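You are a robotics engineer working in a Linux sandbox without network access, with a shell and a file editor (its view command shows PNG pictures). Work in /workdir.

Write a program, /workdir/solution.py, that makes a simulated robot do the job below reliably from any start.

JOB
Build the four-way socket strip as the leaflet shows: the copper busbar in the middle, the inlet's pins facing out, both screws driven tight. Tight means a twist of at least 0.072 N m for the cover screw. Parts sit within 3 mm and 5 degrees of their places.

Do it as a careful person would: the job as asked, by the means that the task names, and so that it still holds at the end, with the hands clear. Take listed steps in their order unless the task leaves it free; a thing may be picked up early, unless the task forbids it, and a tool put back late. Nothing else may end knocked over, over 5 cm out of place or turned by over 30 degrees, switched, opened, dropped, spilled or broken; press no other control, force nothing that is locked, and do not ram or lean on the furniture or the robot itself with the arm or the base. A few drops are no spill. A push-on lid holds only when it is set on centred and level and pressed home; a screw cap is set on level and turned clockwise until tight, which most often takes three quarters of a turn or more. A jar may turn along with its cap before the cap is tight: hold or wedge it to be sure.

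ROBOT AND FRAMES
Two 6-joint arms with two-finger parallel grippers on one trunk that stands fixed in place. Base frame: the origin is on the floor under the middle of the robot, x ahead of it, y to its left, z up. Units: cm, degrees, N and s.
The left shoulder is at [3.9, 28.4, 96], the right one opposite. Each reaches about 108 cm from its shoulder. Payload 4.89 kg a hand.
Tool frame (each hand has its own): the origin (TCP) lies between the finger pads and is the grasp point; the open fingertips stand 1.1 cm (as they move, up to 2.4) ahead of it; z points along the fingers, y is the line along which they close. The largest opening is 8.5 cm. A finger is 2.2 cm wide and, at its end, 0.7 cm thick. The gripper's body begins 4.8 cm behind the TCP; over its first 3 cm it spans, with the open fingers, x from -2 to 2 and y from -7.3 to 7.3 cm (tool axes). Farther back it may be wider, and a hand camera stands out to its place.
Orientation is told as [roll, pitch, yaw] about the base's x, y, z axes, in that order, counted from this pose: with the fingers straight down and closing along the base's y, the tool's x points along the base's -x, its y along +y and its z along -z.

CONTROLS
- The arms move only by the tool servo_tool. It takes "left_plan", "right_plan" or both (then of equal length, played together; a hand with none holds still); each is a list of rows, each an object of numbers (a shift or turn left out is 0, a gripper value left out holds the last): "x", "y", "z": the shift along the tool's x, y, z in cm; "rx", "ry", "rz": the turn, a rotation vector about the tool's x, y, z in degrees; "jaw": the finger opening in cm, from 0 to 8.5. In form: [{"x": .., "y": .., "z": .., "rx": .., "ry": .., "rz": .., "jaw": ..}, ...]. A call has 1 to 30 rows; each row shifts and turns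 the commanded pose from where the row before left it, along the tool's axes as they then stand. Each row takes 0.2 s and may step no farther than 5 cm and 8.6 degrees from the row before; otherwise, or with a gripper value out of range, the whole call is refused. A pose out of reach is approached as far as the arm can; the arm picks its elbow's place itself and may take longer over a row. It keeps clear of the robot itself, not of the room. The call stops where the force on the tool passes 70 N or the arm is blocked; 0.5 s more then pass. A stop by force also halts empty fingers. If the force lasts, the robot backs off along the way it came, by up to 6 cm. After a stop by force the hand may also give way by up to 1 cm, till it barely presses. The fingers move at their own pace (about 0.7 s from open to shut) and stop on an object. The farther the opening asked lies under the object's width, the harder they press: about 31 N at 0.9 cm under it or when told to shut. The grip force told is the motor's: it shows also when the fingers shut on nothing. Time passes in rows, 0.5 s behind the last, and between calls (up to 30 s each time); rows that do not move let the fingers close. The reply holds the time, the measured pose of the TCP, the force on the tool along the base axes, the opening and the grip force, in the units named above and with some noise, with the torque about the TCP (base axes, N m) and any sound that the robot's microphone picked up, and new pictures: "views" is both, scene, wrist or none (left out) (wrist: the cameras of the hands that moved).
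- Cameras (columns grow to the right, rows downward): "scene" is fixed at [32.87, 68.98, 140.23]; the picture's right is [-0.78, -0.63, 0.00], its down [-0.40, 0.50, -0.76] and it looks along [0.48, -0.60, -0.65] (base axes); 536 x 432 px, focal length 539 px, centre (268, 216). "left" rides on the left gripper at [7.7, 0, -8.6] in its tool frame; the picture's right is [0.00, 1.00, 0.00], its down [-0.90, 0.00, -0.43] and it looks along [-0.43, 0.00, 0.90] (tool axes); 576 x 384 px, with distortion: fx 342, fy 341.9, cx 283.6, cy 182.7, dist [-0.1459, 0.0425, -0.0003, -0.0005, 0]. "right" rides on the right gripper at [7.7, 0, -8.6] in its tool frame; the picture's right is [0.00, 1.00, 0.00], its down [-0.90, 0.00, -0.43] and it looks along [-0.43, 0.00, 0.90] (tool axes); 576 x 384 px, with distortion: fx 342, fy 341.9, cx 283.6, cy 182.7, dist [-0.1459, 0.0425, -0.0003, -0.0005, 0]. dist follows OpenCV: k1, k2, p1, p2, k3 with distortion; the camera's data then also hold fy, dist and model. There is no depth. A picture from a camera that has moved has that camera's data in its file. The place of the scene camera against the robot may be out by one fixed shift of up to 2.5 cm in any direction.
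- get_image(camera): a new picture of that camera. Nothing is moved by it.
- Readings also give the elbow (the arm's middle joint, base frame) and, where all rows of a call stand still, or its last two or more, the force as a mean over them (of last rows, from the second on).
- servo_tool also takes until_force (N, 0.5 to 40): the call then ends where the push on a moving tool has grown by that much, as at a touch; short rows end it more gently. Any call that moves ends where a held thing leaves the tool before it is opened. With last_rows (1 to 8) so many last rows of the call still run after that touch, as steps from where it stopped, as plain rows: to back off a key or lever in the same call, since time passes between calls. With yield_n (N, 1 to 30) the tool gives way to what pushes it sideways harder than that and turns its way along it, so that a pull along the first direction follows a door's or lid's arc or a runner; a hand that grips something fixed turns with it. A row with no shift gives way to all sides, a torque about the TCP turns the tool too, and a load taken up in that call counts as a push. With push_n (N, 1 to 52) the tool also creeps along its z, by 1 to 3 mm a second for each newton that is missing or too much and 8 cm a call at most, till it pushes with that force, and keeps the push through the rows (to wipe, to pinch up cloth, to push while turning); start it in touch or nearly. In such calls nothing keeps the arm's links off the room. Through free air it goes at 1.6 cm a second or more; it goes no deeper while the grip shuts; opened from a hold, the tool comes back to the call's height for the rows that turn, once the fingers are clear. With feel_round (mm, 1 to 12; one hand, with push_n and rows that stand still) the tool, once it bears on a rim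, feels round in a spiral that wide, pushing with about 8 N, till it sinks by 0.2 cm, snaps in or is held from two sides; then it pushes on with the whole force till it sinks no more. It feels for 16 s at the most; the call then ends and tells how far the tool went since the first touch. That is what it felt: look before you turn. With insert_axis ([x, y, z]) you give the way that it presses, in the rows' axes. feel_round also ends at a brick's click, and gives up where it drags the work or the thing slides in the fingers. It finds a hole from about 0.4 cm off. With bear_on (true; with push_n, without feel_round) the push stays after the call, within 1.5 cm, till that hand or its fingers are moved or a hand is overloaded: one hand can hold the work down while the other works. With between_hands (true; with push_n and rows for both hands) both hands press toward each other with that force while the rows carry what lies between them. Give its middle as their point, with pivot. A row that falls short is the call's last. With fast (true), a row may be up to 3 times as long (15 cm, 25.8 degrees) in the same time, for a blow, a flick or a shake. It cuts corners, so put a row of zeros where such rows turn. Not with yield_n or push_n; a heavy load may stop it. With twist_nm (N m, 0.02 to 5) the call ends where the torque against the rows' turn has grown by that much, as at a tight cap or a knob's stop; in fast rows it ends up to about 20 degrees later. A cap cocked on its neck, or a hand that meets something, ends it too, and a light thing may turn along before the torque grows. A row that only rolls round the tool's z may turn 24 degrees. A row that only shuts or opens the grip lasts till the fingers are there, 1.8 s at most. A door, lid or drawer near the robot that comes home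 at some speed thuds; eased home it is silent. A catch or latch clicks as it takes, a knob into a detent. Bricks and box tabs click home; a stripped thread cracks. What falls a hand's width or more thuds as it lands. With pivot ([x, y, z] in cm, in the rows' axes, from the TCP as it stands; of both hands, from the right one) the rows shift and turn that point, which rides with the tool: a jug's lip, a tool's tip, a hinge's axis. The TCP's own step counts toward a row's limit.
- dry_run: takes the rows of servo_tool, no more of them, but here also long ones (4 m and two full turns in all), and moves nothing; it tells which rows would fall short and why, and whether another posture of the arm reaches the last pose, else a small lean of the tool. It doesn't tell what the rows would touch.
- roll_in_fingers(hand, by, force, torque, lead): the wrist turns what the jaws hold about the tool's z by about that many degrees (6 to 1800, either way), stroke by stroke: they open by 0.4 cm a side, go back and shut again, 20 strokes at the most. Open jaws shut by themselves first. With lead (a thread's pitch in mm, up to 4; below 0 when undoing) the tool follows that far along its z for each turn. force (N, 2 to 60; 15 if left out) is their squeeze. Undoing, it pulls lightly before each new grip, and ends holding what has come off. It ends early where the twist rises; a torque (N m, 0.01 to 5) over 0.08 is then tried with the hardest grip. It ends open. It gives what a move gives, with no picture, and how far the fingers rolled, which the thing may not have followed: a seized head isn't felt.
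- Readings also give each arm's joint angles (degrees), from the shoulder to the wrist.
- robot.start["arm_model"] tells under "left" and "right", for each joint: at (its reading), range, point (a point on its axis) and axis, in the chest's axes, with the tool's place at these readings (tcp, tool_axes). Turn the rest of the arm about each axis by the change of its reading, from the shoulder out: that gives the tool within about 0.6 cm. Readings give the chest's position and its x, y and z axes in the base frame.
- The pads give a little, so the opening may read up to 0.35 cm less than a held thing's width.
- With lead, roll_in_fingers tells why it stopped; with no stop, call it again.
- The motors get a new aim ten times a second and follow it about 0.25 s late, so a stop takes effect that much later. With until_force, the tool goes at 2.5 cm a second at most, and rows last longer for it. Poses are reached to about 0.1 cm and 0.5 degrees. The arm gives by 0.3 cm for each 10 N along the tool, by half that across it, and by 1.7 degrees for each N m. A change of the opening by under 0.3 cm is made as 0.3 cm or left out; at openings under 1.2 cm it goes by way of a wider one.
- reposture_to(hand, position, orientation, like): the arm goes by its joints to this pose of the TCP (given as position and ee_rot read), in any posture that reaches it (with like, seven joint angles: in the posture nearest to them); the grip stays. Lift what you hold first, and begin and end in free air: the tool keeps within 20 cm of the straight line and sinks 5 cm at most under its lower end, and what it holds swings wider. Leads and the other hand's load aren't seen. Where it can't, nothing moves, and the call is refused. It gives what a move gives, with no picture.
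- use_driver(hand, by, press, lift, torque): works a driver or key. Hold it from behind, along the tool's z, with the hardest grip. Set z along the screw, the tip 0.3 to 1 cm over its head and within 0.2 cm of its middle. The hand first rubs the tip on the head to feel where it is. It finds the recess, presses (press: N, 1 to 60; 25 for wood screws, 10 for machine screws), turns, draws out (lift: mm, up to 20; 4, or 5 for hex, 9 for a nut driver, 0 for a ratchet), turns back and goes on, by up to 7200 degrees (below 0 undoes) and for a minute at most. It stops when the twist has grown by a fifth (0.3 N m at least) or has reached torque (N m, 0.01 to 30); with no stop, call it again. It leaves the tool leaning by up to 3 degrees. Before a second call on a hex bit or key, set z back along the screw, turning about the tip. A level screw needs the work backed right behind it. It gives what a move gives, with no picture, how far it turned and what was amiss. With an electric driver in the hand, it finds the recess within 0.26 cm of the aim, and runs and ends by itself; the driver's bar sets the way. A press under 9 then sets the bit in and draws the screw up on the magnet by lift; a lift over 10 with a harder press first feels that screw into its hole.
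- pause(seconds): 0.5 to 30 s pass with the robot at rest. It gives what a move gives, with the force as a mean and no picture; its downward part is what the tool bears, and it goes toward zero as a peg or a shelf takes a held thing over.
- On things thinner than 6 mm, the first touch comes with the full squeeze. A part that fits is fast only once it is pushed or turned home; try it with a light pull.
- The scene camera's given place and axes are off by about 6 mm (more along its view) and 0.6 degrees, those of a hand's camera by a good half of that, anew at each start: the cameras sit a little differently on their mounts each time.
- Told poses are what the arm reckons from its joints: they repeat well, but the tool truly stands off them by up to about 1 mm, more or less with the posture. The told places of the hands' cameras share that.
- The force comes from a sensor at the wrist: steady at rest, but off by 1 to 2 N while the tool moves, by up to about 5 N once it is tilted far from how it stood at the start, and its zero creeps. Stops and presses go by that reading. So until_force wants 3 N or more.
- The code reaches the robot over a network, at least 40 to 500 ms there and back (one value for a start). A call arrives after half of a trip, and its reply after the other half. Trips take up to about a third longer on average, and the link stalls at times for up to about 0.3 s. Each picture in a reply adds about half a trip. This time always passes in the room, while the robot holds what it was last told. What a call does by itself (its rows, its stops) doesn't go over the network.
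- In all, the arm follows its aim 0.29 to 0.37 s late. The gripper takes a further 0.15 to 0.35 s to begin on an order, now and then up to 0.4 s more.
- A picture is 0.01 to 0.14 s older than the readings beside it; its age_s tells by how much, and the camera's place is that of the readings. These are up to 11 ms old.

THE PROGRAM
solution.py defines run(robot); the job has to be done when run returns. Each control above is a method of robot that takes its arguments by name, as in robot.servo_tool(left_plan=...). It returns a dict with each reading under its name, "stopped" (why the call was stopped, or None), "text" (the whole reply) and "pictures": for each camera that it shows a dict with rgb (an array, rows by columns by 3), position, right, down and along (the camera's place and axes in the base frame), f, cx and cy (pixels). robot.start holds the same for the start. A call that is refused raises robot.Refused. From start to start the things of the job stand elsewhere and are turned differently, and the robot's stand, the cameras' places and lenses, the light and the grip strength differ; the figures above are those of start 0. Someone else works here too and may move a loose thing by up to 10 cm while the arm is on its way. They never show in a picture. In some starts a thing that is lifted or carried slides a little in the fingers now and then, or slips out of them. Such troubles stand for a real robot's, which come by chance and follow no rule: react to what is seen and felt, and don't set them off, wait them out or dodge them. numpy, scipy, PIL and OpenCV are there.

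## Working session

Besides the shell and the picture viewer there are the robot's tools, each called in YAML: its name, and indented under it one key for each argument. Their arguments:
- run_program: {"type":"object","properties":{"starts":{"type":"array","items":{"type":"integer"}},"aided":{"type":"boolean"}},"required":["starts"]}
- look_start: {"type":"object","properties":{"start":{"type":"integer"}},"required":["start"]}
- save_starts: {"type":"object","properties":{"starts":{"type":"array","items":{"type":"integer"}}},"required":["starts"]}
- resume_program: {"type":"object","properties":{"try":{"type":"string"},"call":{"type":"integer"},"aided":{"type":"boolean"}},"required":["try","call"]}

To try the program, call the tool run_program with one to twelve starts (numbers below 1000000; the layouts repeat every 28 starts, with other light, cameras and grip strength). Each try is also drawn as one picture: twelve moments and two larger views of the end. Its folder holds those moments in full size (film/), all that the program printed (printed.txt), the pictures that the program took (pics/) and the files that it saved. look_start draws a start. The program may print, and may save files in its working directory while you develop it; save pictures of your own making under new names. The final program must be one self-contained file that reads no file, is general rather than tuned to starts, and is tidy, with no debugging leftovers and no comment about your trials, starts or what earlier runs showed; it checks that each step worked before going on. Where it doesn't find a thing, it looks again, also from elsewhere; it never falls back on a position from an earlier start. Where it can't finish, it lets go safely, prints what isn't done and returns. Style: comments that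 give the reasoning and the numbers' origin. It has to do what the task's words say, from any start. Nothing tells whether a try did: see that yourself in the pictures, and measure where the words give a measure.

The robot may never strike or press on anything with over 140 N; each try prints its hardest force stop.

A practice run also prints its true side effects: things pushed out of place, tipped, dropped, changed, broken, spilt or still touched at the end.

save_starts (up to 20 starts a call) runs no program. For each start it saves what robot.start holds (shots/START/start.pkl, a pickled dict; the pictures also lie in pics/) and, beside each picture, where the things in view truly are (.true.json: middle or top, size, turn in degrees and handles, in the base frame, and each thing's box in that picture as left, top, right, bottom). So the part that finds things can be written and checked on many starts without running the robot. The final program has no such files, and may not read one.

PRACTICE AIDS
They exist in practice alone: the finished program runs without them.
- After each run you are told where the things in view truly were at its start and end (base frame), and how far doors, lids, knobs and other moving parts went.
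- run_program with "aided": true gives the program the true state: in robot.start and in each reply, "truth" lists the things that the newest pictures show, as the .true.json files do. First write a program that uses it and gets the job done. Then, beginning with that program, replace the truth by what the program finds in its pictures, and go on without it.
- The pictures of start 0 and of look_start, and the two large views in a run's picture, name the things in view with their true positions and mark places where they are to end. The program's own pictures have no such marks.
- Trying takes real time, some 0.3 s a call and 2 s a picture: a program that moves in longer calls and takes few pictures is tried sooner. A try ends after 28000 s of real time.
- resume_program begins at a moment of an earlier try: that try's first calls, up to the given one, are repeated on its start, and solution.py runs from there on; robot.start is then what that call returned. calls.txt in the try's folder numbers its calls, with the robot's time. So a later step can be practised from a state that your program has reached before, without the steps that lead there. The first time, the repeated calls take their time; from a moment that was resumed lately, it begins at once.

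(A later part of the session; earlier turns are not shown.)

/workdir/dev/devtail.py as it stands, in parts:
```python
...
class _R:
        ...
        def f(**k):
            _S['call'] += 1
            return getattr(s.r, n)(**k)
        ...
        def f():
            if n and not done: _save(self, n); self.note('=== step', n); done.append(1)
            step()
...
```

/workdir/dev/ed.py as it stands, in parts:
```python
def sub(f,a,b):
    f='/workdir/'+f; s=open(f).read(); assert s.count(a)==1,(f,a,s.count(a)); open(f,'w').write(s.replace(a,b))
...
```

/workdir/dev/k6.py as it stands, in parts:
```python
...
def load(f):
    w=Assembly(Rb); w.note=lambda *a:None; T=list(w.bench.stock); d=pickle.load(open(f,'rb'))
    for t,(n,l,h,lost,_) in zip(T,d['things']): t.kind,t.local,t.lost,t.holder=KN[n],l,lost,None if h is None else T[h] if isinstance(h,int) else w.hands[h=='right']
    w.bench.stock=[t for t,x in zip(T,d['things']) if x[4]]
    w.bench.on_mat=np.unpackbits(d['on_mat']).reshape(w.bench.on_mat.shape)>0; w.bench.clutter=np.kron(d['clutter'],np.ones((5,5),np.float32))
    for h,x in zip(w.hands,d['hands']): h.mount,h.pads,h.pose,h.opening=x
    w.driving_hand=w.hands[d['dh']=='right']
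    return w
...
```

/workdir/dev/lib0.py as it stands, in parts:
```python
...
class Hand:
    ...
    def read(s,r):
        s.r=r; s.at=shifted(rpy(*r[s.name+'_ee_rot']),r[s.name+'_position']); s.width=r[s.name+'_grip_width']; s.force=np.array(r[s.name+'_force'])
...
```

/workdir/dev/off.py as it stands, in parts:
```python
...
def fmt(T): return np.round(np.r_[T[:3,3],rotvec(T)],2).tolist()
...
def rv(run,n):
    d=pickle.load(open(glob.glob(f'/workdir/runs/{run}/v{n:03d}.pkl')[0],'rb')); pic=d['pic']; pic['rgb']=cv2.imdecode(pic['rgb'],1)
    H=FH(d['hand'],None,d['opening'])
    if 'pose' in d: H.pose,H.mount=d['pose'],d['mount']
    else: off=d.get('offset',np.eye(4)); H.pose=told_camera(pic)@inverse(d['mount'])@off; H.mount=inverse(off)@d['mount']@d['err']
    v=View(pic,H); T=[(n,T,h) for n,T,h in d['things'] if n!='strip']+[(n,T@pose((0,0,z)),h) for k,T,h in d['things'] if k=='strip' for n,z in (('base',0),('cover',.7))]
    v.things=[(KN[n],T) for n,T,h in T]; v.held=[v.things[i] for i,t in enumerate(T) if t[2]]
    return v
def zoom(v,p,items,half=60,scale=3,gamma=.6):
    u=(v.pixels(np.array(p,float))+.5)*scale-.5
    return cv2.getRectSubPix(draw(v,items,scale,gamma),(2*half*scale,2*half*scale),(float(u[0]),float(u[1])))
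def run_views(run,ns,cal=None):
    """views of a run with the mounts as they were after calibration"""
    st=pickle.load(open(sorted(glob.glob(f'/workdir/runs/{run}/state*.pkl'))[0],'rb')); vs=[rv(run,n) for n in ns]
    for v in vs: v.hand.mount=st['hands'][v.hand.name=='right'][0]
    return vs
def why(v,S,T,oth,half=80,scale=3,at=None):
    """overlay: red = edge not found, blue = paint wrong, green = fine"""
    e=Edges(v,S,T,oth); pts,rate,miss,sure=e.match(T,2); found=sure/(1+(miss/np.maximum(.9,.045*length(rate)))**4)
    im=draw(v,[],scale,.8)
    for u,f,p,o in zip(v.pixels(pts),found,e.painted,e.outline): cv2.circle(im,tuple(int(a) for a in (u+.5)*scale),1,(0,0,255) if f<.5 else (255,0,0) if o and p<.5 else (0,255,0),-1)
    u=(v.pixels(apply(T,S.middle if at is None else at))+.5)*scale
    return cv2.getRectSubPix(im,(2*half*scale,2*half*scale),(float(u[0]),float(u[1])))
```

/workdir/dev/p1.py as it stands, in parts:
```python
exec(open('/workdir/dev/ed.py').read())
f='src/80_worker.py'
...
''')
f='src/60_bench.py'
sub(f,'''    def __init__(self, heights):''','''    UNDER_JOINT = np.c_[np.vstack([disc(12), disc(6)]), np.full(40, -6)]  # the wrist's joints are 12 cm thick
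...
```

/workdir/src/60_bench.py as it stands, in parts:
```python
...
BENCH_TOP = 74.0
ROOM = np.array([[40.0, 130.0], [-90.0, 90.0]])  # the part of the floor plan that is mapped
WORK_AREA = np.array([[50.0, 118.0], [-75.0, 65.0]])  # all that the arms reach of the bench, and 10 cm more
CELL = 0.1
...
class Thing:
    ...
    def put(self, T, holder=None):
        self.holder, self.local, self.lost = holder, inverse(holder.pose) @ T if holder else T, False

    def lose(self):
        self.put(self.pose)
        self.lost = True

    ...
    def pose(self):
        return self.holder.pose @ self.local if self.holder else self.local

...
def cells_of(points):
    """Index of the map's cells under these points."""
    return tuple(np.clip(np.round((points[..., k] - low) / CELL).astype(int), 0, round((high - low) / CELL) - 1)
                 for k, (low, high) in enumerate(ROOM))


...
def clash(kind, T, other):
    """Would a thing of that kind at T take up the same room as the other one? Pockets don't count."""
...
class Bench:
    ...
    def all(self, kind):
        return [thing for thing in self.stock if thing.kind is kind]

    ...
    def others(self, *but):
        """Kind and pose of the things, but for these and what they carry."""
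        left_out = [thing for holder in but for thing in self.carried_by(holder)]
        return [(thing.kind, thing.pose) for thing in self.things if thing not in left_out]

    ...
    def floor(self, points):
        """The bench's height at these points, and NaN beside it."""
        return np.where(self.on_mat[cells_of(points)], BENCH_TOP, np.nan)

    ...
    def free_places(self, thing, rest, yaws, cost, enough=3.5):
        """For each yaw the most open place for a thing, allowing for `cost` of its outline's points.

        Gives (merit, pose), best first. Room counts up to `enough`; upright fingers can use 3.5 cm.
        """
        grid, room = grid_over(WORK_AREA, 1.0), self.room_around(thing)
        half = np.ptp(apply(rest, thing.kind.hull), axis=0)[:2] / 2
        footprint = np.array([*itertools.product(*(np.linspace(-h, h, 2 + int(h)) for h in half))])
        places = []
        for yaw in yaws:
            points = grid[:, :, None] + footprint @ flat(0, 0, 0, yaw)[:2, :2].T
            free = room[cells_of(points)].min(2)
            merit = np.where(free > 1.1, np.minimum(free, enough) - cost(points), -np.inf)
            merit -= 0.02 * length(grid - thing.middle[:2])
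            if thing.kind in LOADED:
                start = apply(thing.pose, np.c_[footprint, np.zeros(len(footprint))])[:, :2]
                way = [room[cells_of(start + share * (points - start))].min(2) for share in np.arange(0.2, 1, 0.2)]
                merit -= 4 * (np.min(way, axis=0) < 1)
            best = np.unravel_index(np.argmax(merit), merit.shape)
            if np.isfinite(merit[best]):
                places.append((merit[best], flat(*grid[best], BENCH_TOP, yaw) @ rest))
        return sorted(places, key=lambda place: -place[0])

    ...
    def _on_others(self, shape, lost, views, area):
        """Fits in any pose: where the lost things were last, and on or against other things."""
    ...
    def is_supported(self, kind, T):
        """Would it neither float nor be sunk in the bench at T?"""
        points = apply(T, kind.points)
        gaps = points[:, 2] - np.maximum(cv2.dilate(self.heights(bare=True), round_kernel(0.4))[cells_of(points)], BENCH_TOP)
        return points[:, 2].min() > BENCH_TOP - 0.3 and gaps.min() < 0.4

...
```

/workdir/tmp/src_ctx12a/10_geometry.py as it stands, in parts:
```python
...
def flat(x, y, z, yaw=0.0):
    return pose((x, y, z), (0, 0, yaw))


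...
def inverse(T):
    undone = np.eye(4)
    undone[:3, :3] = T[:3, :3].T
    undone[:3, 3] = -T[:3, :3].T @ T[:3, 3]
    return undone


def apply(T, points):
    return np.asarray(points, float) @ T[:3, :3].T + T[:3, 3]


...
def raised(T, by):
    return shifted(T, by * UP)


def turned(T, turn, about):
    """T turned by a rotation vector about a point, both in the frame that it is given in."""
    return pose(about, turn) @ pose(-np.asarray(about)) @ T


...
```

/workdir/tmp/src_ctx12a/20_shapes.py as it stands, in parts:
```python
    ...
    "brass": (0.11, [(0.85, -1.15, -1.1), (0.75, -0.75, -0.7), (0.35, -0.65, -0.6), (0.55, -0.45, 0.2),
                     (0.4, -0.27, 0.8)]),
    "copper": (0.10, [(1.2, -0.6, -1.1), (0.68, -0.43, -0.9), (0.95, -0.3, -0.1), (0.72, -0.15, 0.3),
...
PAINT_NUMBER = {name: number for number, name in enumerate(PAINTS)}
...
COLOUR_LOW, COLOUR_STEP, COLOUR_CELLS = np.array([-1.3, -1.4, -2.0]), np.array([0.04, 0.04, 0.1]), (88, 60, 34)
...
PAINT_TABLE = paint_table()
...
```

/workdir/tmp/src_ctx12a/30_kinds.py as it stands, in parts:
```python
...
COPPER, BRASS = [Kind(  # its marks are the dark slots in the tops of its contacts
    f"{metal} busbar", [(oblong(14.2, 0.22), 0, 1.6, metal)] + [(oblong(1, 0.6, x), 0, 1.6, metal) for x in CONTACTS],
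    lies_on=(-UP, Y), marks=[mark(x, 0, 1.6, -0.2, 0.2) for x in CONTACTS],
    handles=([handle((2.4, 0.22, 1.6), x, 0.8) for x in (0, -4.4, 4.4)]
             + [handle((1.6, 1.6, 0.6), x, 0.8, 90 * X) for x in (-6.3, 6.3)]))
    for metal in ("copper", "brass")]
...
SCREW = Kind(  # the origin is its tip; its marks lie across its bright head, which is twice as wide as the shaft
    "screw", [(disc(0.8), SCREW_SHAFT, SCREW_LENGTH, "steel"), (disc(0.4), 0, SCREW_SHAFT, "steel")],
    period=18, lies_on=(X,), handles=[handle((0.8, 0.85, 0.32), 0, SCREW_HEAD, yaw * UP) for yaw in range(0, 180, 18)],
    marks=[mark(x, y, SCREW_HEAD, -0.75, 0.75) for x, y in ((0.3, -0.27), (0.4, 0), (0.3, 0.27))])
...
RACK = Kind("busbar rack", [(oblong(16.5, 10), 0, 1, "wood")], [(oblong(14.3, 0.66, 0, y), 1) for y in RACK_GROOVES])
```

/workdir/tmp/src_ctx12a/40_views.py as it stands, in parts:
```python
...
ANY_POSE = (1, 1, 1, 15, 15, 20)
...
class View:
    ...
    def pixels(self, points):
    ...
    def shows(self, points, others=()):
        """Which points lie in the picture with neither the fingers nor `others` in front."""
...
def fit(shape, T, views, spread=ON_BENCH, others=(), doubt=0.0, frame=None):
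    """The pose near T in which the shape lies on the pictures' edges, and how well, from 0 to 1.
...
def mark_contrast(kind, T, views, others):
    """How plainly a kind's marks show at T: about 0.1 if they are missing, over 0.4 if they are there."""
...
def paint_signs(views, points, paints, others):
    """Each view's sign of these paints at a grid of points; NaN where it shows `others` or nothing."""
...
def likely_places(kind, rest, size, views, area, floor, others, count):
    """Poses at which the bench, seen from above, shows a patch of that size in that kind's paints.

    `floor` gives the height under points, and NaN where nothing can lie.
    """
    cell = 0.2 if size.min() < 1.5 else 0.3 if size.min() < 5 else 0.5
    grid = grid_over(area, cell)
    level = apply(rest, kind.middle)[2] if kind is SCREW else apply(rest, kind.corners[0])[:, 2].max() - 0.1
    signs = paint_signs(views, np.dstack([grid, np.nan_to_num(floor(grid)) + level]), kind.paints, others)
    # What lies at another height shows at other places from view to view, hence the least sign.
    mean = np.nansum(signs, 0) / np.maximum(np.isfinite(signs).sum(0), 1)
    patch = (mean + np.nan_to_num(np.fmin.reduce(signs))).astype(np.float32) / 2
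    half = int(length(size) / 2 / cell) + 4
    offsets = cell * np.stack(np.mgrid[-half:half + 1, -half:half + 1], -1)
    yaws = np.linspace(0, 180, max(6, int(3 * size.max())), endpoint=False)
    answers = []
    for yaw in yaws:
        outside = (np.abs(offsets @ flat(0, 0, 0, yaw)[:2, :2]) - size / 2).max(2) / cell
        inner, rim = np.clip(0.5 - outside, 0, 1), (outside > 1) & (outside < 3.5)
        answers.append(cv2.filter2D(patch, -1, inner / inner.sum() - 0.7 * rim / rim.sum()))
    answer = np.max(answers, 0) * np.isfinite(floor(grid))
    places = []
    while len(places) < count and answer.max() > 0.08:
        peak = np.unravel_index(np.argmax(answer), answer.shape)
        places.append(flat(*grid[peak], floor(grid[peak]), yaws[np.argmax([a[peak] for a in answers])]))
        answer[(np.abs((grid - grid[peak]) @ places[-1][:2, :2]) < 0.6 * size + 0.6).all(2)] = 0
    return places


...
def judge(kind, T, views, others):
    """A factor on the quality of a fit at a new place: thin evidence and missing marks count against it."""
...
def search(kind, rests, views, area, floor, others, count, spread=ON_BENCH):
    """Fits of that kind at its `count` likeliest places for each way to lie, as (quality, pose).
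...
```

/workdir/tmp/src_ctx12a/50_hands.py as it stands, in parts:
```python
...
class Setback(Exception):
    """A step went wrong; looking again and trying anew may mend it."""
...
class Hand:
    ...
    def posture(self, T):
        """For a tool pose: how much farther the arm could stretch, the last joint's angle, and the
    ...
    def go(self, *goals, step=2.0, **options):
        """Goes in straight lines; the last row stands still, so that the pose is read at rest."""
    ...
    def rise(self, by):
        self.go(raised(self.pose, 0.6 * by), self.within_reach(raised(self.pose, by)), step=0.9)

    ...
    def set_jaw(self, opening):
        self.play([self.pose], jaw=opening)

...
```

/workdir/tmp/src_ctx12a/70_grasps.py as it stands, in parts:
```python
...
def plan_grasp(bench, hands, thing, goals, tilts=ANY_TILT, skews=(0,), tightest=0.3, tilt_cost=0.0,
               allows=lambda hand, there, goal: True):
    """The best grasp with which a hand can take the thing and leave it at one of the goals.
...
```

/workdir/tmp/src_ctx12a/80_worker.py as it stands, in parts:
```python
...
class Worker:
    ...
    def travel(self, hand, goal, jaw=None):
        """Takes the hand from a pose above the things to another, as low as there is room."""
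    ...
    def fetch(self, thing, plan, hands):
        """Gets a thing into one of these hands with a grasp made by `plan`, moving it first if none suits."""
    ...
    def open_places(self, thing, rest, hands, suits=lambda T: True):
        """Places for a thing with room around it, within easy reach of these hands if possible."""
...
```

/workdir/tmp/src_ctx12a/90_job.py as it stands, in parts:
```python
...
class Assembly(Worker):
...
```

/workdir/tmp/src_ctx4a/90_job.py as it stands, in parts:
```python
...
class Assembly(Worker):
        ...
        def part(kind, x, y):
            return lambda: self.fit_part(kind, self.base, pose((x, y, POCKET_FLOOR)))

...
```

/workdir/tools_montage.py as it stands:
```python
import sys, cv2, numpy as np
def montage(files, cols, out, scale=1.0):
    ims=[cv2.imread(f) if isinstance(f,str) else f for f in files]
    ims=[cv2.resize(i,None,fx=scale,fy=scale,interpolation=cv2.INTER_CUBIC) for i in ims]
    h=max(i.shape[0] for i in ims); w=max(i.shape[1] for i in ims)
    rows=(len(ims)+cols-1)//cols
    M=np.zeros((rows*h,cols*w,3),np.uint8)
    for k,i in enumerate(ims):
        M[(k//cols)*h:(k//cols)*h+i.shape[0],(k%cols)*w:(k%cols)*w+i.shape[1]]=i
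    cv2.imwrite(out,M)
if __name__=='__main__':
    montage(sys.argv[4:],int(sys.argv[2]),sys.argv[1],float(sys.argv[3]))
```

View /workdir/tmp/a.png

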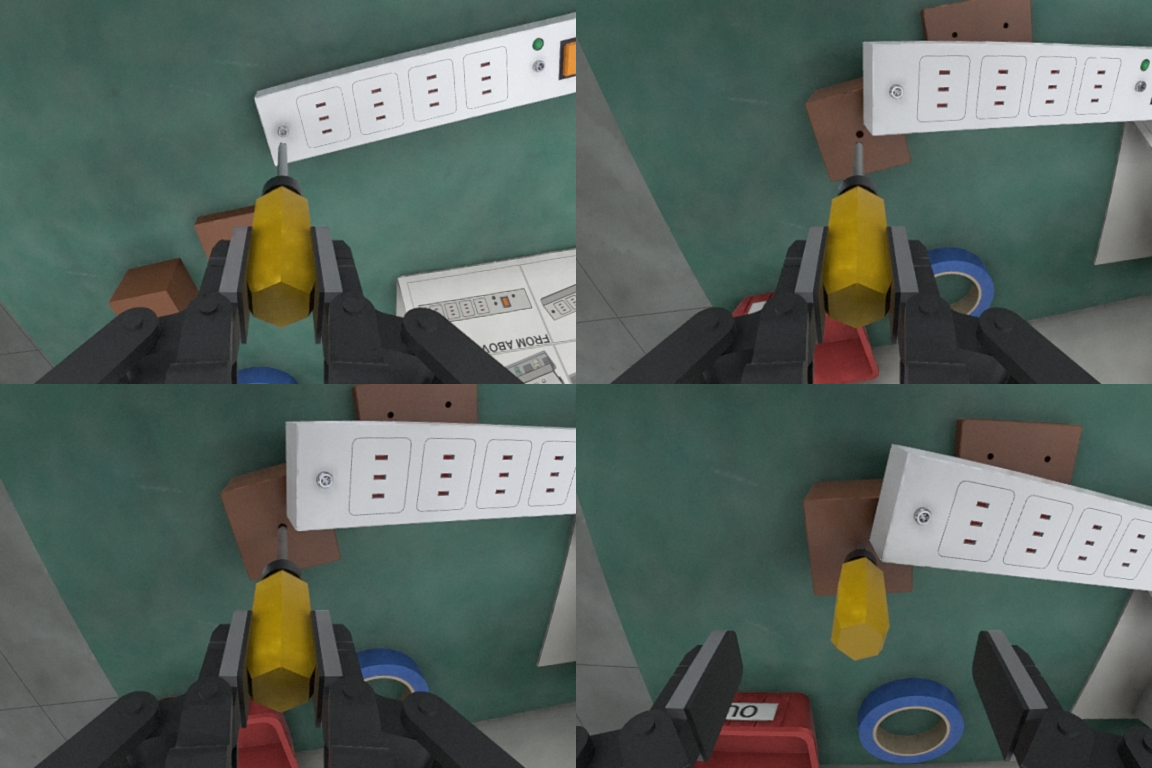

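```bash
cd /workdir && for s in 89 86; do echo "== $s"; sed -n '/=== step 17/,$p' runs/058_start$s/log.txt | grep -v ">>\|plan\|confirm\|held\|settled\|gripped" | cut -c1-130 | tail -42 | head -39; done
```

```text
== 89
1377s c513 p131 touch gap 0.97 [-0.52 0.02 -0.82 | 0.0 0.1 -0.2] [0.4, 0.5, 0.4]
1382s c515 p131 peck [1.4, 0.0] [0.11, 0.07, 0.95]
1386s c517 p131 peck [-1.4, -0.0] [-0.13, -0.05, 0.97]
1391s c519 p131 peck [0.7, 1.21] [0.06, 0.14, 1.0]
1395s c521 p131 peck [0.7, -1.21] [0.03, -0.07, 0.98]
1400s c523 p131 peck [-0.7, -1.21] [-0.07, -0.1, 0.97]
1404s c525 p131 peck [-0.7, 1.21] [-0.07, 0.09, 0.96]
1409s c527 p131 peck [2.61, 0.7] [0.2, 0.15, 0.98]
1415s c529 p131 peck [-2.61, 0.7] [-0.22, 0.05, 0.2]
1419s c530 p131 swung 1.10 0.05 [2.4, 1.8, 3.3]
1421s c531 p131 on thread 0.05 [2.0, 1.5, 1.0]
1443s c539 p134 head [-0.0, -0.0, 0.4] 0.74
1443s c539 p134 === step 19
1443s c539 p134 move screw right tool[-2.21, -0.0, 2.26] open 2.9 goal[62.0, -12.1, 76.6] yt[90.0, -15.0] False
1471s c549 p135 set down 0.03
1508s c565 p138 touch gap 0.55 [-0.27 0.04 -0.48 | 0.1 -0.1 -0.1] [0.8, 1.0, -0.2]
1513s c567 p138 peck [1.4, 0.0] [0.11, -0.03, 0.57]
1518s c569 p138 peck [-1.4, -0.0] [-0.14, 0.07, 0.85]
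1524s c571 p138 peck [0.7, 1.21] [0.05, 0.09, 0.56]
1528s c573 p138 peck [0.7, -1.21] [0.11, -0.1, 0.85]
1533s c575 p138 peck [-0.7, -1.21] [-0.06, -0.18, 0.88]
1538s c577 p138 peck [-0.7, 1.21] [-0.09, 0.13, 0.87]
1544s c579 p138 peck [2.61, 0.7] [0.22, 0.07, -0.09]
1548s c580 p138 swung 0.81 0.03 [4.7, 1.5, 3.6]
1550s c581 p138 on thread 0.02 [2.9, 1.5, 0.8]
1572s c589 p141 head [-0.0, -0.0, 0.58] 0.74
1572s c589 p141 === step 20
1599s c600 p143 head touched 0.61
1668s c607 p143 drove 530.00 0.92 2.24
1724s c608 p143 drove 927.00 0.64 2.24
1737s c609 p143 drove 54.00 0.09 2.24
1749s c610 p143 drove 2.00 0.09 2.24
1751s c611 p143 === step 21
1764s c615 p144 head touched 0.66
1835s c622 p144 drove 744.00 0.80 2.24
1884s c623 p144 drove 781.00 0.61 2.24
1935s c624 p144 drove 611.00 -0.03 2.24
1953s c625 p144 drove 2.00 -0.04 2.24
1955s c626 p144 === step 22
== 86
2116s c775 p204 touch gap 0.07 [-0.02 -0.08 -0.07 | -0.0 -0.4 0.2] [0.5, -0.5, 1.4]
2134s c783 p207 inspect cover 0.90 [0.05 0.10 0.10 | 0.3 0.5 -0.3] True 0.90 0.90
2134s c783 p207 === step 18
2176s c802 p210 touch gap 0.97 [-0.52 -0.04 -0.82 | -0.0 0.1 0.2] [-1.2, -1.0, 0.3]
2181s c804 p210 peck [1.4, 0.0] [0.04, -0.03, 0.96]
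2185s c806 p210 peck [-1.4, -0.0] [-0.05, 0.03, 0.96]
2189s c808 p210 peck [0.7, 1.21] [0.01, 0.2, 0.96]
2194s c810 p210 peck [0.7, -1.21] [0.09, -0.22, 0.96]
2198s c812 p210 peck [-0.7, -1.21] [-0.09, -0.11, 0.96]
2202s c814 p210 peck [-0.7, 1.21] [-0.05, 0.12, 0.94]
2206s c816 p210 peck [2.61, 0.7] [0.28, 0.03, 0.95]
2213s c818 p210 peck [-2.61, 0.7] [-0.2, 0.12, 0.13]
2217s c819 p210 swung 1.02 -0.04 [1.1, 1.2, 2.9]
2218s c820 p210 on thread -0.03 [-0.1, 0.1, 0.7]
2239s c828 p213 head [-0.06, -0.06, 0.4] 0.76
2239s c828 p213 === step 19
2239s c828 p213 move screw right tool[-2.0, 0.0, 2.36] open 2.9 goal[70.5, -10.1, 76.4] yt[120.0, -0.0] False
2265s c838 p214 set down 0.08
2304s c856 p217 touch gap 0.57 [-0.28 -0.00 -0.50 | -0.4 -0.0 0.1] [-0.8, -1.3, -0.1]
2310s c858 p217 peck [1.4, 0.0] [0.13, 0.02, 0.02]
2314s c859 p217 swung 0.92 0.09 [-4.1, -0.6, 5.1]
2316s c860 p217 on thread 0.09 [-0.2, -0.5, 1.2]
2335s c868 p220 head [0.12, -0.0, 0.34] 0.82
2335s c868 p220 === step 20
2366s c879 p222 head touched 0.53
2433s c885 p222 drove 531.00 1.15 2.24
2492s c886 p222 drove 859.00 1.04 2.24
2503s c887 p222 drove 27.00 0.53 2.24
2511s c888 p222 drove 2.00 0.53 2.24
2523s c893 p223 head touched 0.27
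2544s c900 p223 drove 3.00 0.11 2.24
2546s c901 p223 === step 21
2555s c905 p224 head touched 0.50
2626s c912 p224 drove 491.00 0.80 2.24
2678s c913 p224 drove 723.00 0.60 2.24
2730s c914 p224 drove 733.00 0.40 2.24
2748s c915 p224 drove 76.00 0.15 2.24
2761s c916 p224 drove 3.00 0.27 2.24
2763s c917 p224 === step 22
```

```bash
cd /workdir && export OMP_NUM_THREADS=1 OPENBLAS_NUM_THREADS=1 && grep -H "inspect cover" runs/05[18]*/log.txt runs/041*/log.txt | awk '{print $1,$6,$7,$8,$9,$11,$12,$13,$14}' | sed 's/runs.//;s/.log.txt:[0-9]*s//' | paste - - ; for s in 89 86; do sed -n '/=== step 17/,/=== step 18/p' runs/058_start$s/log.txt | grep "inspect\|touch\|SETB" | cut -c1-110 | tail -13; done; grep -H "drove" runs/05[18]*/log.txt | awk '{r=$1; sub(/:.*/,"",r); if($5<12 && prev[r]>0){printf "%s:%d ", substr(r,15,3), s[r]; s[r]=0; prev[r]=0} else {s[r]+=$5; prev[r]=$5>12}}'
```

```text
051_start36 0.84 [-0.10 0.08 0.28 0.6 -0.3 0.2] False	051_start36 0.96 [0.00 0.00 -0.04 0.0 -0.0 0.0] True
051_start38 0.97 [0.00 0.00 0.01 0.2 0.1 -0.0] True	051_start42 0.92 [0.00 0.00 -0.08 0.2 -0.0 0.0] True
051_start47 0.95 [-0.03 0.02 0.11 0.1 0.7 0.2] True	051_start55 0.95 [0.00 0.00 -0.07 0.2 -0.1 0.0] True
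051_start56 0.93 [0.00 0.00 -0.06 0.0 0.0 -0.0] True	051_start62 0.76 [0.05 0.03 0.14 0.7 0.5 0.1] False
051_start62 0.67 [0.00 0.00 -0.03 0.1 0.0 -0.0] True	051_start73 0.94 [0.00 0.00 -0.06 0.1 0.2 -0.0] True
051_start76 0.66 [0.00 0.00 -0.07 0.6 -0.3 0.0] True	058_start100 0.87 [0.01 0.02 0.15 0.1 0.6 0.0] False
058_start100 0.89 [0.03 0.03 0.14 -0.0 0.5 0.0] True	058_start111 0.95 [0.00 0.00 -0.08 -0.2 0.1 0.0] True
058_start54 0.97 [0.00 0.00 -0.08 0.5 -0.1 0.0] True	058_start81 0.95 [0.00 0.00 -0.06 0.0 -0.0 0.0] True
058_start84 0.92 [0.00 0.00 -0.05 -0.1 -0.0 -0.0] True	058_start85 0.97 [0.03 0.01 0.11 -0.1 0.5 0.0] True
058_start86 0.90 [0.05 0.10 0.10 0.3 0.5 -0.3] True	058_start87 0.87 [0.00 0.00 0.05 0.3 0.1 -0.0] True
058_start89 0.96 [0.05 0.01 0.12 0.0 0.6 0.3] True	058_start91 0.95 [0.00 0.00 0.01 -0.0 -0.1 -0.0] True
058_start99 0.96 [0.00 0.00 -0.05 -0.0 0.0 0.0] True	041_start57 0.94 [0.00 0.00 -0.10 0.0 0.0 -0.0] True
041_start58 0.81 [0.00 0.00 -0.07 0.5 -0.1 0.0] True	041_start60 0.94 [0.00 0.00 -0.02 0.2 0.0 -0.0] True
041_start63 0.92 [0.00 0.00 0.07 -0.0 0.5 0.0] True	041_start64 0.75 [-0.07 0.05 0.14 0.7 0.7 -0.1] False
041_start64 0.95 [0.00 0.00 -0.11 -0.1 -0.0 -0.0] True	041_start66 0.96 [0.00 0.00 -0.09 0.5 0.2 -0.0] True
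041_start69 0.95 [0.00 0.00 -0.06 0.2 -0.0 0.0] True	041_start72 0.85 [0.00 0.00 -0.05 -0.1 -0.1 -0.0] True
041_start79 0.96 [0.00 0.00 -0.08 0.2 0.1 -0.0] True	041_start82 0.95 [0.00 0.00 -0.06 0.1 0.1 -0.0] True
1241s c458 p122 inspect insert 0.63 [0.00 0.01 -0.07 | 0.4 -0.3 0.1] True 0.62 0.63
1241s c458 p122 inspect insert 0.72 [-0.03 0.02 -0.08 | 0.3 0.8 -0.1] True 0.71 0.72
1241s c458 p122 inspect shutter 0.87 [0.03 -0.04 -0.04 | 0.1 0.2 0.5] True 0.87 0.87
1241s c458 p122 inspect shutter 0.89 [-0.02 0.03 -0.03 | 0.7 0.8 0.2] True 0.89 0.89
1241s c458 p122 inspect shutter 0.89 [0.05 0.01 -0.04 | -0.0 -1.7 -0.1] True 0.89 0.88
1241s c458 p122 inspect shutter 0.88 [-0.02 0.01 -0.06 | -0.0 1.4 0.1] True 0.88 0.88
1241s c458 p122 inspect surge block 0.62 [-0.05 -0.04 -0.03 | -0.4 1.1 0.6] True 0.62 0.62
1241s c458 p122 inspect cutout 0.64 [-0.01 0.01 -0.06 | 0.4 0.0 0.3] True 0.64 0.64
1241s c458 p122 inspect pilot lens 0.62 [-0.06 0.04 0.02 | -0.6 0.3 -7.3] True 0.62 0.62
1241s c458 p122 inspect inlet 0.79 [0.07 -0.02 -0.03 | 0.7 0.0 0.4] True 0.78 0.79
1241s c458 p122 inspect rocker 0.56 [0.07 -0.04 0.02 | -1.3 -0.8 0.4] True 0.55 0.56
1286s c475 p124 touch gap 0.22 [-0.04 -0.02 -0.22 | 0.0 -0.0 -0.0] [1.6, 0.4, 0.9]
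1305s c483 p127 inspect cover 0.96 [0.05 0.01 0.12 | 0.0 0.6 0.3] True 0.96 0.96
2075s c758 p202 inspect insert 0.68 [-0.02 0.02 -0.06 | 0.2 1.0 -0.1] True 0.68 0.68
2075s c758 p202 inspect insert 0.77 [-0.04 -0.03 -0.05 | -0.4 -0.2 0.3] True 0.77 0.77
2075s c758 p202 inspect shutter 0.89 [-0.06 -0.06 -0.05 | -0.1 0.4 -0.5] True 0.89 0.89
2075s c758 p202 inspect shutter 0.89 [-0.06 0.03 -0.06 | 0.3 -0.3 0.3] True 0.89 0.88
2075s c758 p202 inspect shutter 0.89 [-0.03 -0.01 -0.06 | -0.2 -0.2 -0.1] True 0.89 0.89
2075s c758 p202 inspect shutter 0.86 [-0.05 -0.00 -0.05 | 0.3 0.7 0.3] True 0.86 0.85
2075s c758 p202 inspect surge block 0.58 [0.05 0.06 -0.07 | 0.5 -1.6 -0.1] True 0.58 0.58
2075s c758 p202 inspect cutout 0.61 [0.05 0.02 -0.10 | 0.5 -0.5 0.0] True 0.61 0.61
2075s c758 p202 inspect pilot lens 0.56 [-0.02 0.04 -0.04 | -0.1 1.5 1.9] True 0.56 0.55
2075s c758 p202 inspect inlet 0.79 [0.01 -0.03 -0.06 | -0.5 -0.4 0.1] True 0.79 0.79
2075s c758 p202 inspect rocker 0.56 [-0.09 -0.02 -0.02 | -0.3 1.0 -0.3] True 0.56 0.56
2116s c775 p204 touch gap 0.07 [-0.02 -0.08 -0.07 | -0.0 -0.4 0.2] [0.5, -0.5, 1.4]
2134s c783 p207 inspect cover 0.90 [0.05 0.10 0.10 | 0.3 0.5 -0.3] True 0.90 0.90
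36/:2262 36/:2336 38/:2252 38/:2117 42/:2343 42/:2684 47/:2194 47/:2227 55/:2222 55/:2130 56/:2150 56/:2160 62/:2250 62/:2273 73/:2281 73/:2153 76/:2136 76/:1842 100:2260 100:2146 111:2081 111:2202 54/:1912 54/:2125 84/:2225 84/:2401 85/:2115 85/:2159 86/:1417 86/:2026 87/:1949 87/:2170 89/:1511 89/:2136 91/:2269 91/:2235 
```

```bash
cd /workdir && export OMP_NUM_THREADS=1 OPENBLAS_NUM_THREADS=1 && cat > dev/k16.py <<'E'
exec(open('/workdir/dev/k6.py').read().split("if __name__")[0])
ims=[]
for r,p in (('058_start81',(95.0,-28.4)),('058_start99',(101.7,-34.2))):
    w=load(f'/workdir/runs/{r}/state01.pkl'); vs=run_views(r,range(1,21)); b=w.bench
    oth=[o for o in b.others() if o[0] is not SCREW]; rest=SCREW.rests[0]
    print(r,'floor',b.floor(np.array([p])),'clutter',b.clutter[cells_of(np.array([p]))],[fmt(t.pose) for t in b.all(SCREW)])
    size=np.ptp(apply(rest,SCREW.patch)[:,:2],axis=0)
    pl=likely_places(SCREW,rest,size,vs,WORK_AREA,b.floor,oth,25); print([tuple(np.round(T[:2,3]).astype(int).tolist()) for T in pl])
    print([(round(q,2),*np.round(T[:2,3]).tolist()) for q,T in search(SCREW,SCREW.rests,vs,np.array([[p[0]-4,p[0]+4],[p[1]-4,p[1]+4]]),b.floor,oth,2)])
    ims+=[zoom(v,(*p,74.3),[],50,3) for v in vs if v.shows(np.array([(*p,74.3)]))[0]][:3]
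cv2.imwrite('/workdir/tmp/a.png',np.hstack(ims))
E
python3 dev/k16.py | sed 's/np.float64//g'
```

```text
058_start81 floor [74.] clutter [73.8] [[86.47, -43.38, 74.2, -98.88, 35.0, 109.13], [74.31, -8.34, 74.9, -69.39, 64.44, 65.68]]
[(115, 40), (115, 48), (86, -43), (116, 42), (114, 46), (101, -25), (115, -57), (116, 45), (116, 47), (118, -15), (115, 41), (114, 42), (115, -59), (95, -28), (99, 15), (99, 5), (99, 1), (113, -19), (114, -20), (114, -58), (118, -16), (117, 9), (99, 7), (114, 44), (113, 6)]
[((0.6), 94.0, -29.0), ((0.2), 96.0, -28.0), ((0.41), 97.0, -29.0), ((0.11), 95.0, -26.0)]
058_start99 floor [74.] clutter [73.8] [[93.29, -2.9, 74.2, -111.9, 16.65, 123.5], [81.65, -10.08, 75.79, 72.6, 77.91, -65.62]]
[(115, 40), (115, 48), (115, 42), (92, -3), (115, -61), (116, 47), (114, 46), (115, 43), (116, 45), (102, -34), (98, 18), (115, -57), (115, -59), (101, -22), (116, -15), (102, -23), (99, 19), (114, -58), (116, 16), (118, 4), (115, 3), (114, -23), (116, 14), (113, -13), (59, -3)]
[((0.26), 103.0, -35.0), ((0.66), 101.0, -33.0), ((0.29), 101.0, -37.0), ((0.04), 103.0, -35.0)]
```

View /workdir/tmp/a.png

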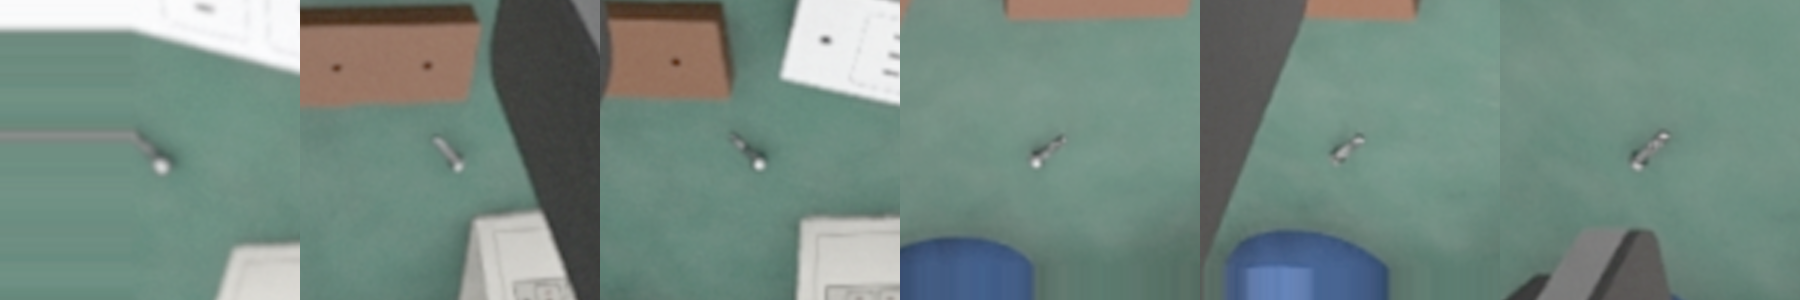

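```bash
cd /workdir && export OMP_NUM_THREADS=1 OPENBLAS_NUM_THREADS=1 && cat > dev/k17.py <<'E'
exec(open('/workdir/dev/k6.py').read().split("if __name__")[0])
ims=[zoom(rv('058_start93',n),(70.2,17,75),[],130,1.5) for n in (63,64,65,66)]
ims+=[zoom(rv('058_start87',n),(77,-24,75),[],130,1.5) for n in (36,37,38,73)] if 0 else []
cv2.imwrite('/workdir/tmp/a.png',np.hstack(ims))
print([(k.name,fmt(T)) for k,T in rv('058_start93',65).things if k in (RACK,BRASS)])
E
sed -i 's/,130,1.5)/,100,2)/g' dev/k17.py; python3 dev/k17.py; sed -n '/=== step 1$/,/=== step 3/p' runs/058_start87/log.txt | grep -v ">>\|held\|settled" | cut -c1-150 | head -32
```

```text
[('busbar rack', [70.07, 23.81, 74.0, 0.0, 0.0, 94.88]), ('brass busbar', [73.05, -12.89, 74.4, -0.0, 0.0, 87.73])]
240s c72 p34 === step 1
240s c72 p34 plan brass busbar right tool[0.0, -0.0, 3.12] open 2.2 goal[75.6, -26.3, 77.5] yt[91.0, 0.0]
248s c74 p35 confirm brass busbar 0.72 [0.03 0.00 -0.00 | -0.0 0.0 -0.1] 0.72 0.72
256s c78 p35 gripped brass busbar 0.15 0.22 [-0.05 0.10 0.02 | 0.1 -0.3 0.1]
281s c88 p38 looked for brass busbar 0.42 True ['brass busbar']
352s c112 p49 looked for brass busbar 0.30 True ['brass busbar']
421s c136 p60 looked for brass busbar 0.30 True ['brass busbar']
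491s c160 p71 looked for brass busbar 0.30 True ['brass busbar']
491s c160 p71 SETBACK the brass busbar is nowhere to be seen
510s c167 p74 looked for brass busbar 0.42 True ['brass busbar']
580s c191 p85 looked for brass busbar 0.30 True ['brass busbar']
649s c215 p96 looked for brass busbar 0.30 True ['brass busbar']
719s c239 p107 looked for brass busbar 0.30 ('0.31', '[77.77 -26.00 75.18 | 74.9 33.6 40.4]') []
719s c239 p107 plan brass busbar None
719s c239 p107 move brass busbar right tool[6.31, 2.13, 1.18] open 4.1 goal[70.2, -10.4, 76.5] yt[-120.0, -3.0] False
730s c241 p108 confirm brass busbar 0.45 [-0.05 -0.01 0.04 | 0.0 0.1 0.0] 0.43 0.45
738s c245 p108 gripped brass busbar 1.64 1.60 [0.04 0.05 0.00 | -0.1 0.0 0.1]
759s c254 p111 looked for brass busbar 0.42 True ['brass busbar']
828s c278 p122 looked for brass busbar 0.30 ('0.38', '[78.01 -26.45 75.55 | -93.8 -11.1 10.3]') []
828s c278 p122 plan brass busbar None
836s c280 p123 confirm brass busbar 0.43 [-0.04 -0.00 0.01 | 0.0 -0.1 -0.0] 0.43 0.43
844s c284 p123 gripped brass busbar 1.61 1.60 [0.05 0.05 -0.03 | 0.3 0.2 -0.3]
858s c289 p124 offered 0.63 [-0.04 0.07 -0.09 | -0.0 0.0 0.2] 0.84
884s c297 p124 set down -0.00
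912s c306 p127 looked for brass busbar 0.30 ('0.66', '[65.09 -17.96 74.00 | 0.0 -0.0 120.1]') []
912s c306 p127 plan brass busbar right tool[0.0, -0.0, 3.12] open 2.2 goal[75.6, -26.3, 77.5] yt[91.0, 0.0]
925s c309 p128 confirm brass busbar 0.69 [0.00 0.00 -0.00 | 0.0 0.0 -0.1] 0.68 0.69
933s c313 p128 gripped brass busbar 0.15 0.22 [-0.01 0.05 0.03 | -0.2 -0.3 0.3]
938s c316 p129 confirm base 0.99 [-0.09 0.04 0.00 | 0.0 0.0 -0.1] 0.99 0.99
943s c319 p130 confirm base 0.96 [-0.01 0.01 0.00 | -0.0 0.0 0.0] 0.96 0.96
957s c324 p130 touch gap 0.04 [0.06 -0.00 -0.04 | -0.1 -0.0 -0.1] [0.1, 0.6, 0.2]
977s c332 p133 confirm base 0.61 [0.05 -0.04 0.00 | 0.0 -0.0 0.1] 0.61 0.61
```

View /workdir/tmp/a.png

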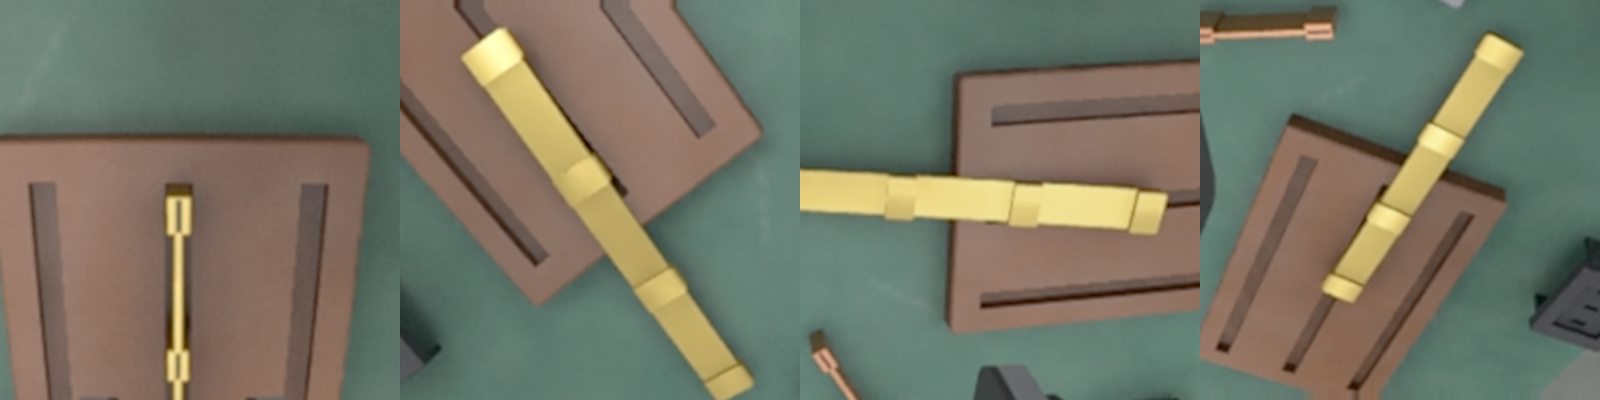

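```bash
cd /workdir && export OMP_NUM_THREADS=1 OPENBLAS_NUM_THREADS=1 && cat > dev/k17.py <<'E'
exec(open('/workdir/dev/k6.py').read().split("if __name__")[0])
r='058_start93'; w=load(f'/workdir/runs/{r}/state02.pkl'); b=w.bench; t=b.all(BRASS)[1]; t.put(flat(70.2,18,80,90)); t.lose()
vs=[rv(r,n) for n in (64,65,66)]; oth=b.others(); area=np.array([[50,90.],[-2,38]])
for q,T in sorted(b._on_others(BRASS,[t],vs,area),key=lambda f:-f[0])[:4]: print('others',round(q,2),fmt(T),b.is_supported(BRASS,T))
for q,T in sorted(search(BRASS,BRASS.rests,vs,area,b.floor,oth,6),key=lambda f:-f[0])[:3]: print('bench',round(q,2),fmt(T))
ims=[]
for fl in (0,180):
    T0=flat(70.2,15.6,74.8,89+fl)@pose(turn=(0,6 if fl else -6,0))@BRASS.rests[1]
    T,q=fit(BRASS,T0,vs,ANY_POSE,oth,.8); T,q=fit(BRASS,T,vs,ANY_POSE,oth,.3)
    print(fl,round(q,2),fmt(T),'judge',judge(BRASS,T,vs,oth),mark_contrast(BRASS,T,vs,oth),b.is_supported(BRASS,T),[clash(BRASS,T,o) for o in b.things if o.kind is RACK])
    ims+=[why(v,BRASS,T,oth,100,2) for v in vs[::2]]
v=vs[2]; u=np.round(v.pixels(apply(T,[(x,0,.8) for x in (-6.6,-4.4,-2.2,0,2.2,4.4,6.6)]))).astype(int)
print([(np.round(COLOUR_LOW+COLOUR_STEP*np.unravel_index(v.colours[y,x],COLOUR_CELLS),2).tolist(),round(float(PAINT_TABLE[PAINT_NUMBER['brass'],v.colours[y,x]]),2)) for x,y in u])
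cv2.imwrite('/workdir/tmp/a.png',np.hstack(ims))
E
python3 dev/k17.py
```

```text
others 0.11 [70.13, 17.92, 77.53, 22.42, 11.81, 89.11] False
others 0.05 [70.37, 17.94, 80.01, -6.81, -5.7, 89.76] False
0 0.5 [70.96, 15.62, 75.0, -63.57, -70.13, 64.74] judge 0.9 0.25 True [False]
180 0.5 [69.36, 15.64, 75.05, -65.2, 74.11, -64.33] judge 0.9 0.25 True [False]
[([0.5, -0.6, 0.9], 0.07), ([0.54, -0.64, 0.7], 0.08), ([0.46, -0.56, 1.1], 0.05), ([0.54, -0.68, 0.7], 0.06), ([0.46, -0.48, 1.1], 0.09), ([0.54, -0.68, 0.7], 0.06), ([0.5, -0.64, 1.0], 0.03)]
```

View /workdir/tmp/a.png

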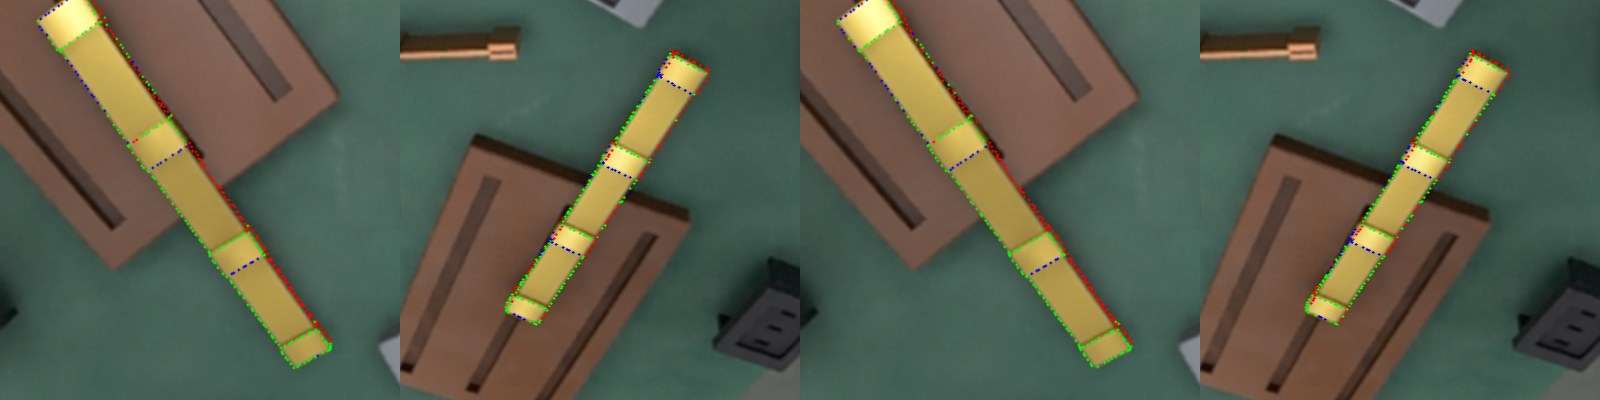

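```bash
cd /workdir && export OMP_NUM_THREADS=1 OPENBLAS_NUM_THREADS=1 && cat > dev/k18.py <<'E'
exec(open('/workdir/dev/off.py').read())
import re
def col(v,P):
    u=np.round(v.pixels(P[v.shows(P)])).astype(int)
    return COLOUR_LOW+COLOUR_STEP*np.array(np.unravel_index(v.colours[u[:,1],u[:,0]],COLOUR_CELLS)).T, v.colours[u[:,1],u[:,0]]
for f in sorted(glob.glob('/workdir/runs/*/log.txt')):
    r=f.split('/')[-2]
    for m in re.finditer(r' p(\d+) confirm (brass|copper) busbar (\S+)',open(f).read()):
        try: d=pickle.load(open(f'/workdir/runs/{r}/v{int(m[1]):03d}.pkl','rb'))
        except Exception: continue
        for n,T,h in d['things']:
            if n==m[2]+' busbar' and abs(T[2,2])<.5:
                v=rv(r,int(m[1])); c,i=col(v,apply(T,[(x,0,z) for x in (-5,-4.4,-3.8,-.6,0,.6,3.8,4.4,5) for z in (.6,1)]))
                if len(c): print(r,m[1],m[2],m[3],np.median(c,0),c[:,2].min().round(1),c[:,2].max().round(1),PAINT_TABLE[PAINT_NUMBER[m[2]],i].mean().round(2))
E
python3 dev/k18.py
```

```text
038_start34 25 brass 0.52 [ 0.5  -0.58  0.7 ] 0.4 1.0 0.32
038_start50 36 brass 0.44 [ 0.5  -0.64  0.8 ] 0.8 0.9 0.05
058_start86 47 brass 0.63 [ 0.58 -0.68  0.2 ] 0.2 0.5 0.22
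058_start86 67 brass 0.55 [ 0.54 -0.68  0.6 ] 0.5 0.6 0.08
058_start86 76 brass 0.40 [ 0.54 -0.68  0.8 ] 0.6 1.1 0.05
058_start87 108 brass 0.45 [ 0.54 -0.64  0.8 ] 0.1 0.8 0.17
058_start87 123 brass 0.43 [ 0.54 -0.64  0.8 ] 0.7 1.0 0.06
```

```bash
cd /workdir && export OMP_NUM_THREADS=1 OPENBLAS_NUM_THREADS=1 && python3 - <<'E'
exec(open('/workdir/dev/ed.py').read())
sub('src/60_bench.py','''WORK_AREA = np.array([[50.0, 118.0], [-75.0, 65.0]])  # all that the arms reach of the bench, and 10 cm more''','''WORK_AREA = np.array([[50.0, 116.0], [-75.0, 65.0]])  # all that the arms reach of the bench, and a little more''')
sub('src/20_shapes.py','''                     (0.4, -0.27, 0.8)]),''','''                     (0.4, -0.27, 0.8), (0.48, -0.58, 1.1), (0.58, -0.68, 0.2)]),''')
sub('src/40_views.py','''    signs = paint_signs(views, np.dstack([grid, np.nan_to_num(floor(grid)) + level]), kind.paints, others)
''','''    points = np.dstack([grid, np.nan_to_num(floor(grid)) + level])
    signs = paint_signs(views, points, kind.paints, others)
''')
sub('src/40_views.py','''    places = []
    while len(places) < count''','''    if kind is SCREW:  # print on labels and on the leaflet looks like one, but has no mat or known thing around it
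        mat = np.nan_to_num(np.fmax.reduce(paint_signs(views, points, [PAINT_NUMBER["mat"]], others)), nan=1)
        around = cv2.blur(np.float32((mat > 0.3) | (floor(grid) > BENCH_TOP)), (21, 21))
        answer *= np.interp(around, (0.5, 0.85), (0, 1))
    places = []
    while len(places) < count''')
E
python3 dev/k16.py | sed 's/np.float64//g' | grep -v floor; python3 dev/k17.py | head -8
cat > dev/e22.py <<'E'
# lays the copper busbar on its side, then lets the program recover
_fp=Assembly.fit_part; _done=[]
def _fit(self,part,seat,*a):
    if part.kind is COPPER and not _done:
        _done.append(1)
        g=self.fetch(part,lambda:plan_grasp(self.bench,self.hands,part,[raised(part.pose,8)],(0,)),self.hands); h=g.hand
        goal=min(self.open_places(part,np.eye(4),[h]),key=lambda T:abs(h.posture(T@inverse(part.local))[1]))
        T=goal@inverse(part.local); self.travel(h,raised(T,8)); h.go(turned(raised(T,1.5),40*goal[:3,0],goal[:3,3])); h.set_jaw(3); h.rise(8)
        part.put(goal); part.lose(); raise Setback('tipped')
    return _fp(self,part,seat,*a)
Assembly.fit_part=_fit
E
SKIP="(1,2)" EXP=dev/e22.py dev/build.sh "" "" 4
```

```text
[(86, -43), (95, -28), (70, 33), (65, 33), (111, -64), (63, 31), (78, -43), (72, 33), (59, -67), (68, 33), (101, -26), (87, -43), (95, -27), (60, 34), (80, -43), (85, -41), (76, 38), (61, 29), (61, 25), (77, 37), (98, 16), (88, -28), (98, 39), (96, 41), (63, 33)]
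[((0.6), 94.0, -29.0), ((0.2), 96.0, -28.0), ((0.41), 97.0, -29.0), ((0.11), 95.0, -26.0)]
[(92, -3), (102, -34), (59, -3), (103, -34), (115, 33), (110, 29), (101, -23), (98, 19), (114, 28), (115, 30), (112, 30), (94, -21), (93, -2), (107, 27), (63, 27), (87, -38), (115, -48), (114, 32), (85, -36), (92, -1), (100, -34), (91, -4), (61, 27), (115, 22), (65, -13)]
[((0.26), 103.0, -35.0), ((0.66), 101.0, -33.0), ((0.29), 101.0, -37.0), ((0.04), 103.0, -35.0)]
others 0.41 [70.99, 20.03, 75.19, -43.8, -51.13, 77.01] True
others 0.39 [71.0, 16.98, 75.36, -69.11, -75.78, 60.57] True
others 0.39 [69.41, 16.97, 75.21, -59.79, 68.75, -67.98] True
others 0.38 [71.1, 24.42, 75.96, -62.23, -70.25, 64.99] True
bench 0.42 [70.69, 15.64, 74.3, -68.57, -70.38, 70.38]
bench 0.41 [69.09, 15.6, 74.3, -69.99, 68.17, -68.18]
bench 0.2 [69.67, 15.6, 74.0, 0.0, -0.0, 91.63]
0 0.65 [70.96, 15.62, 75.0, -63.75, -70.33, 64.61] judge 0.9 0.25 True [False]
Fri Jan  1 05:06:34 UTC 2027
```

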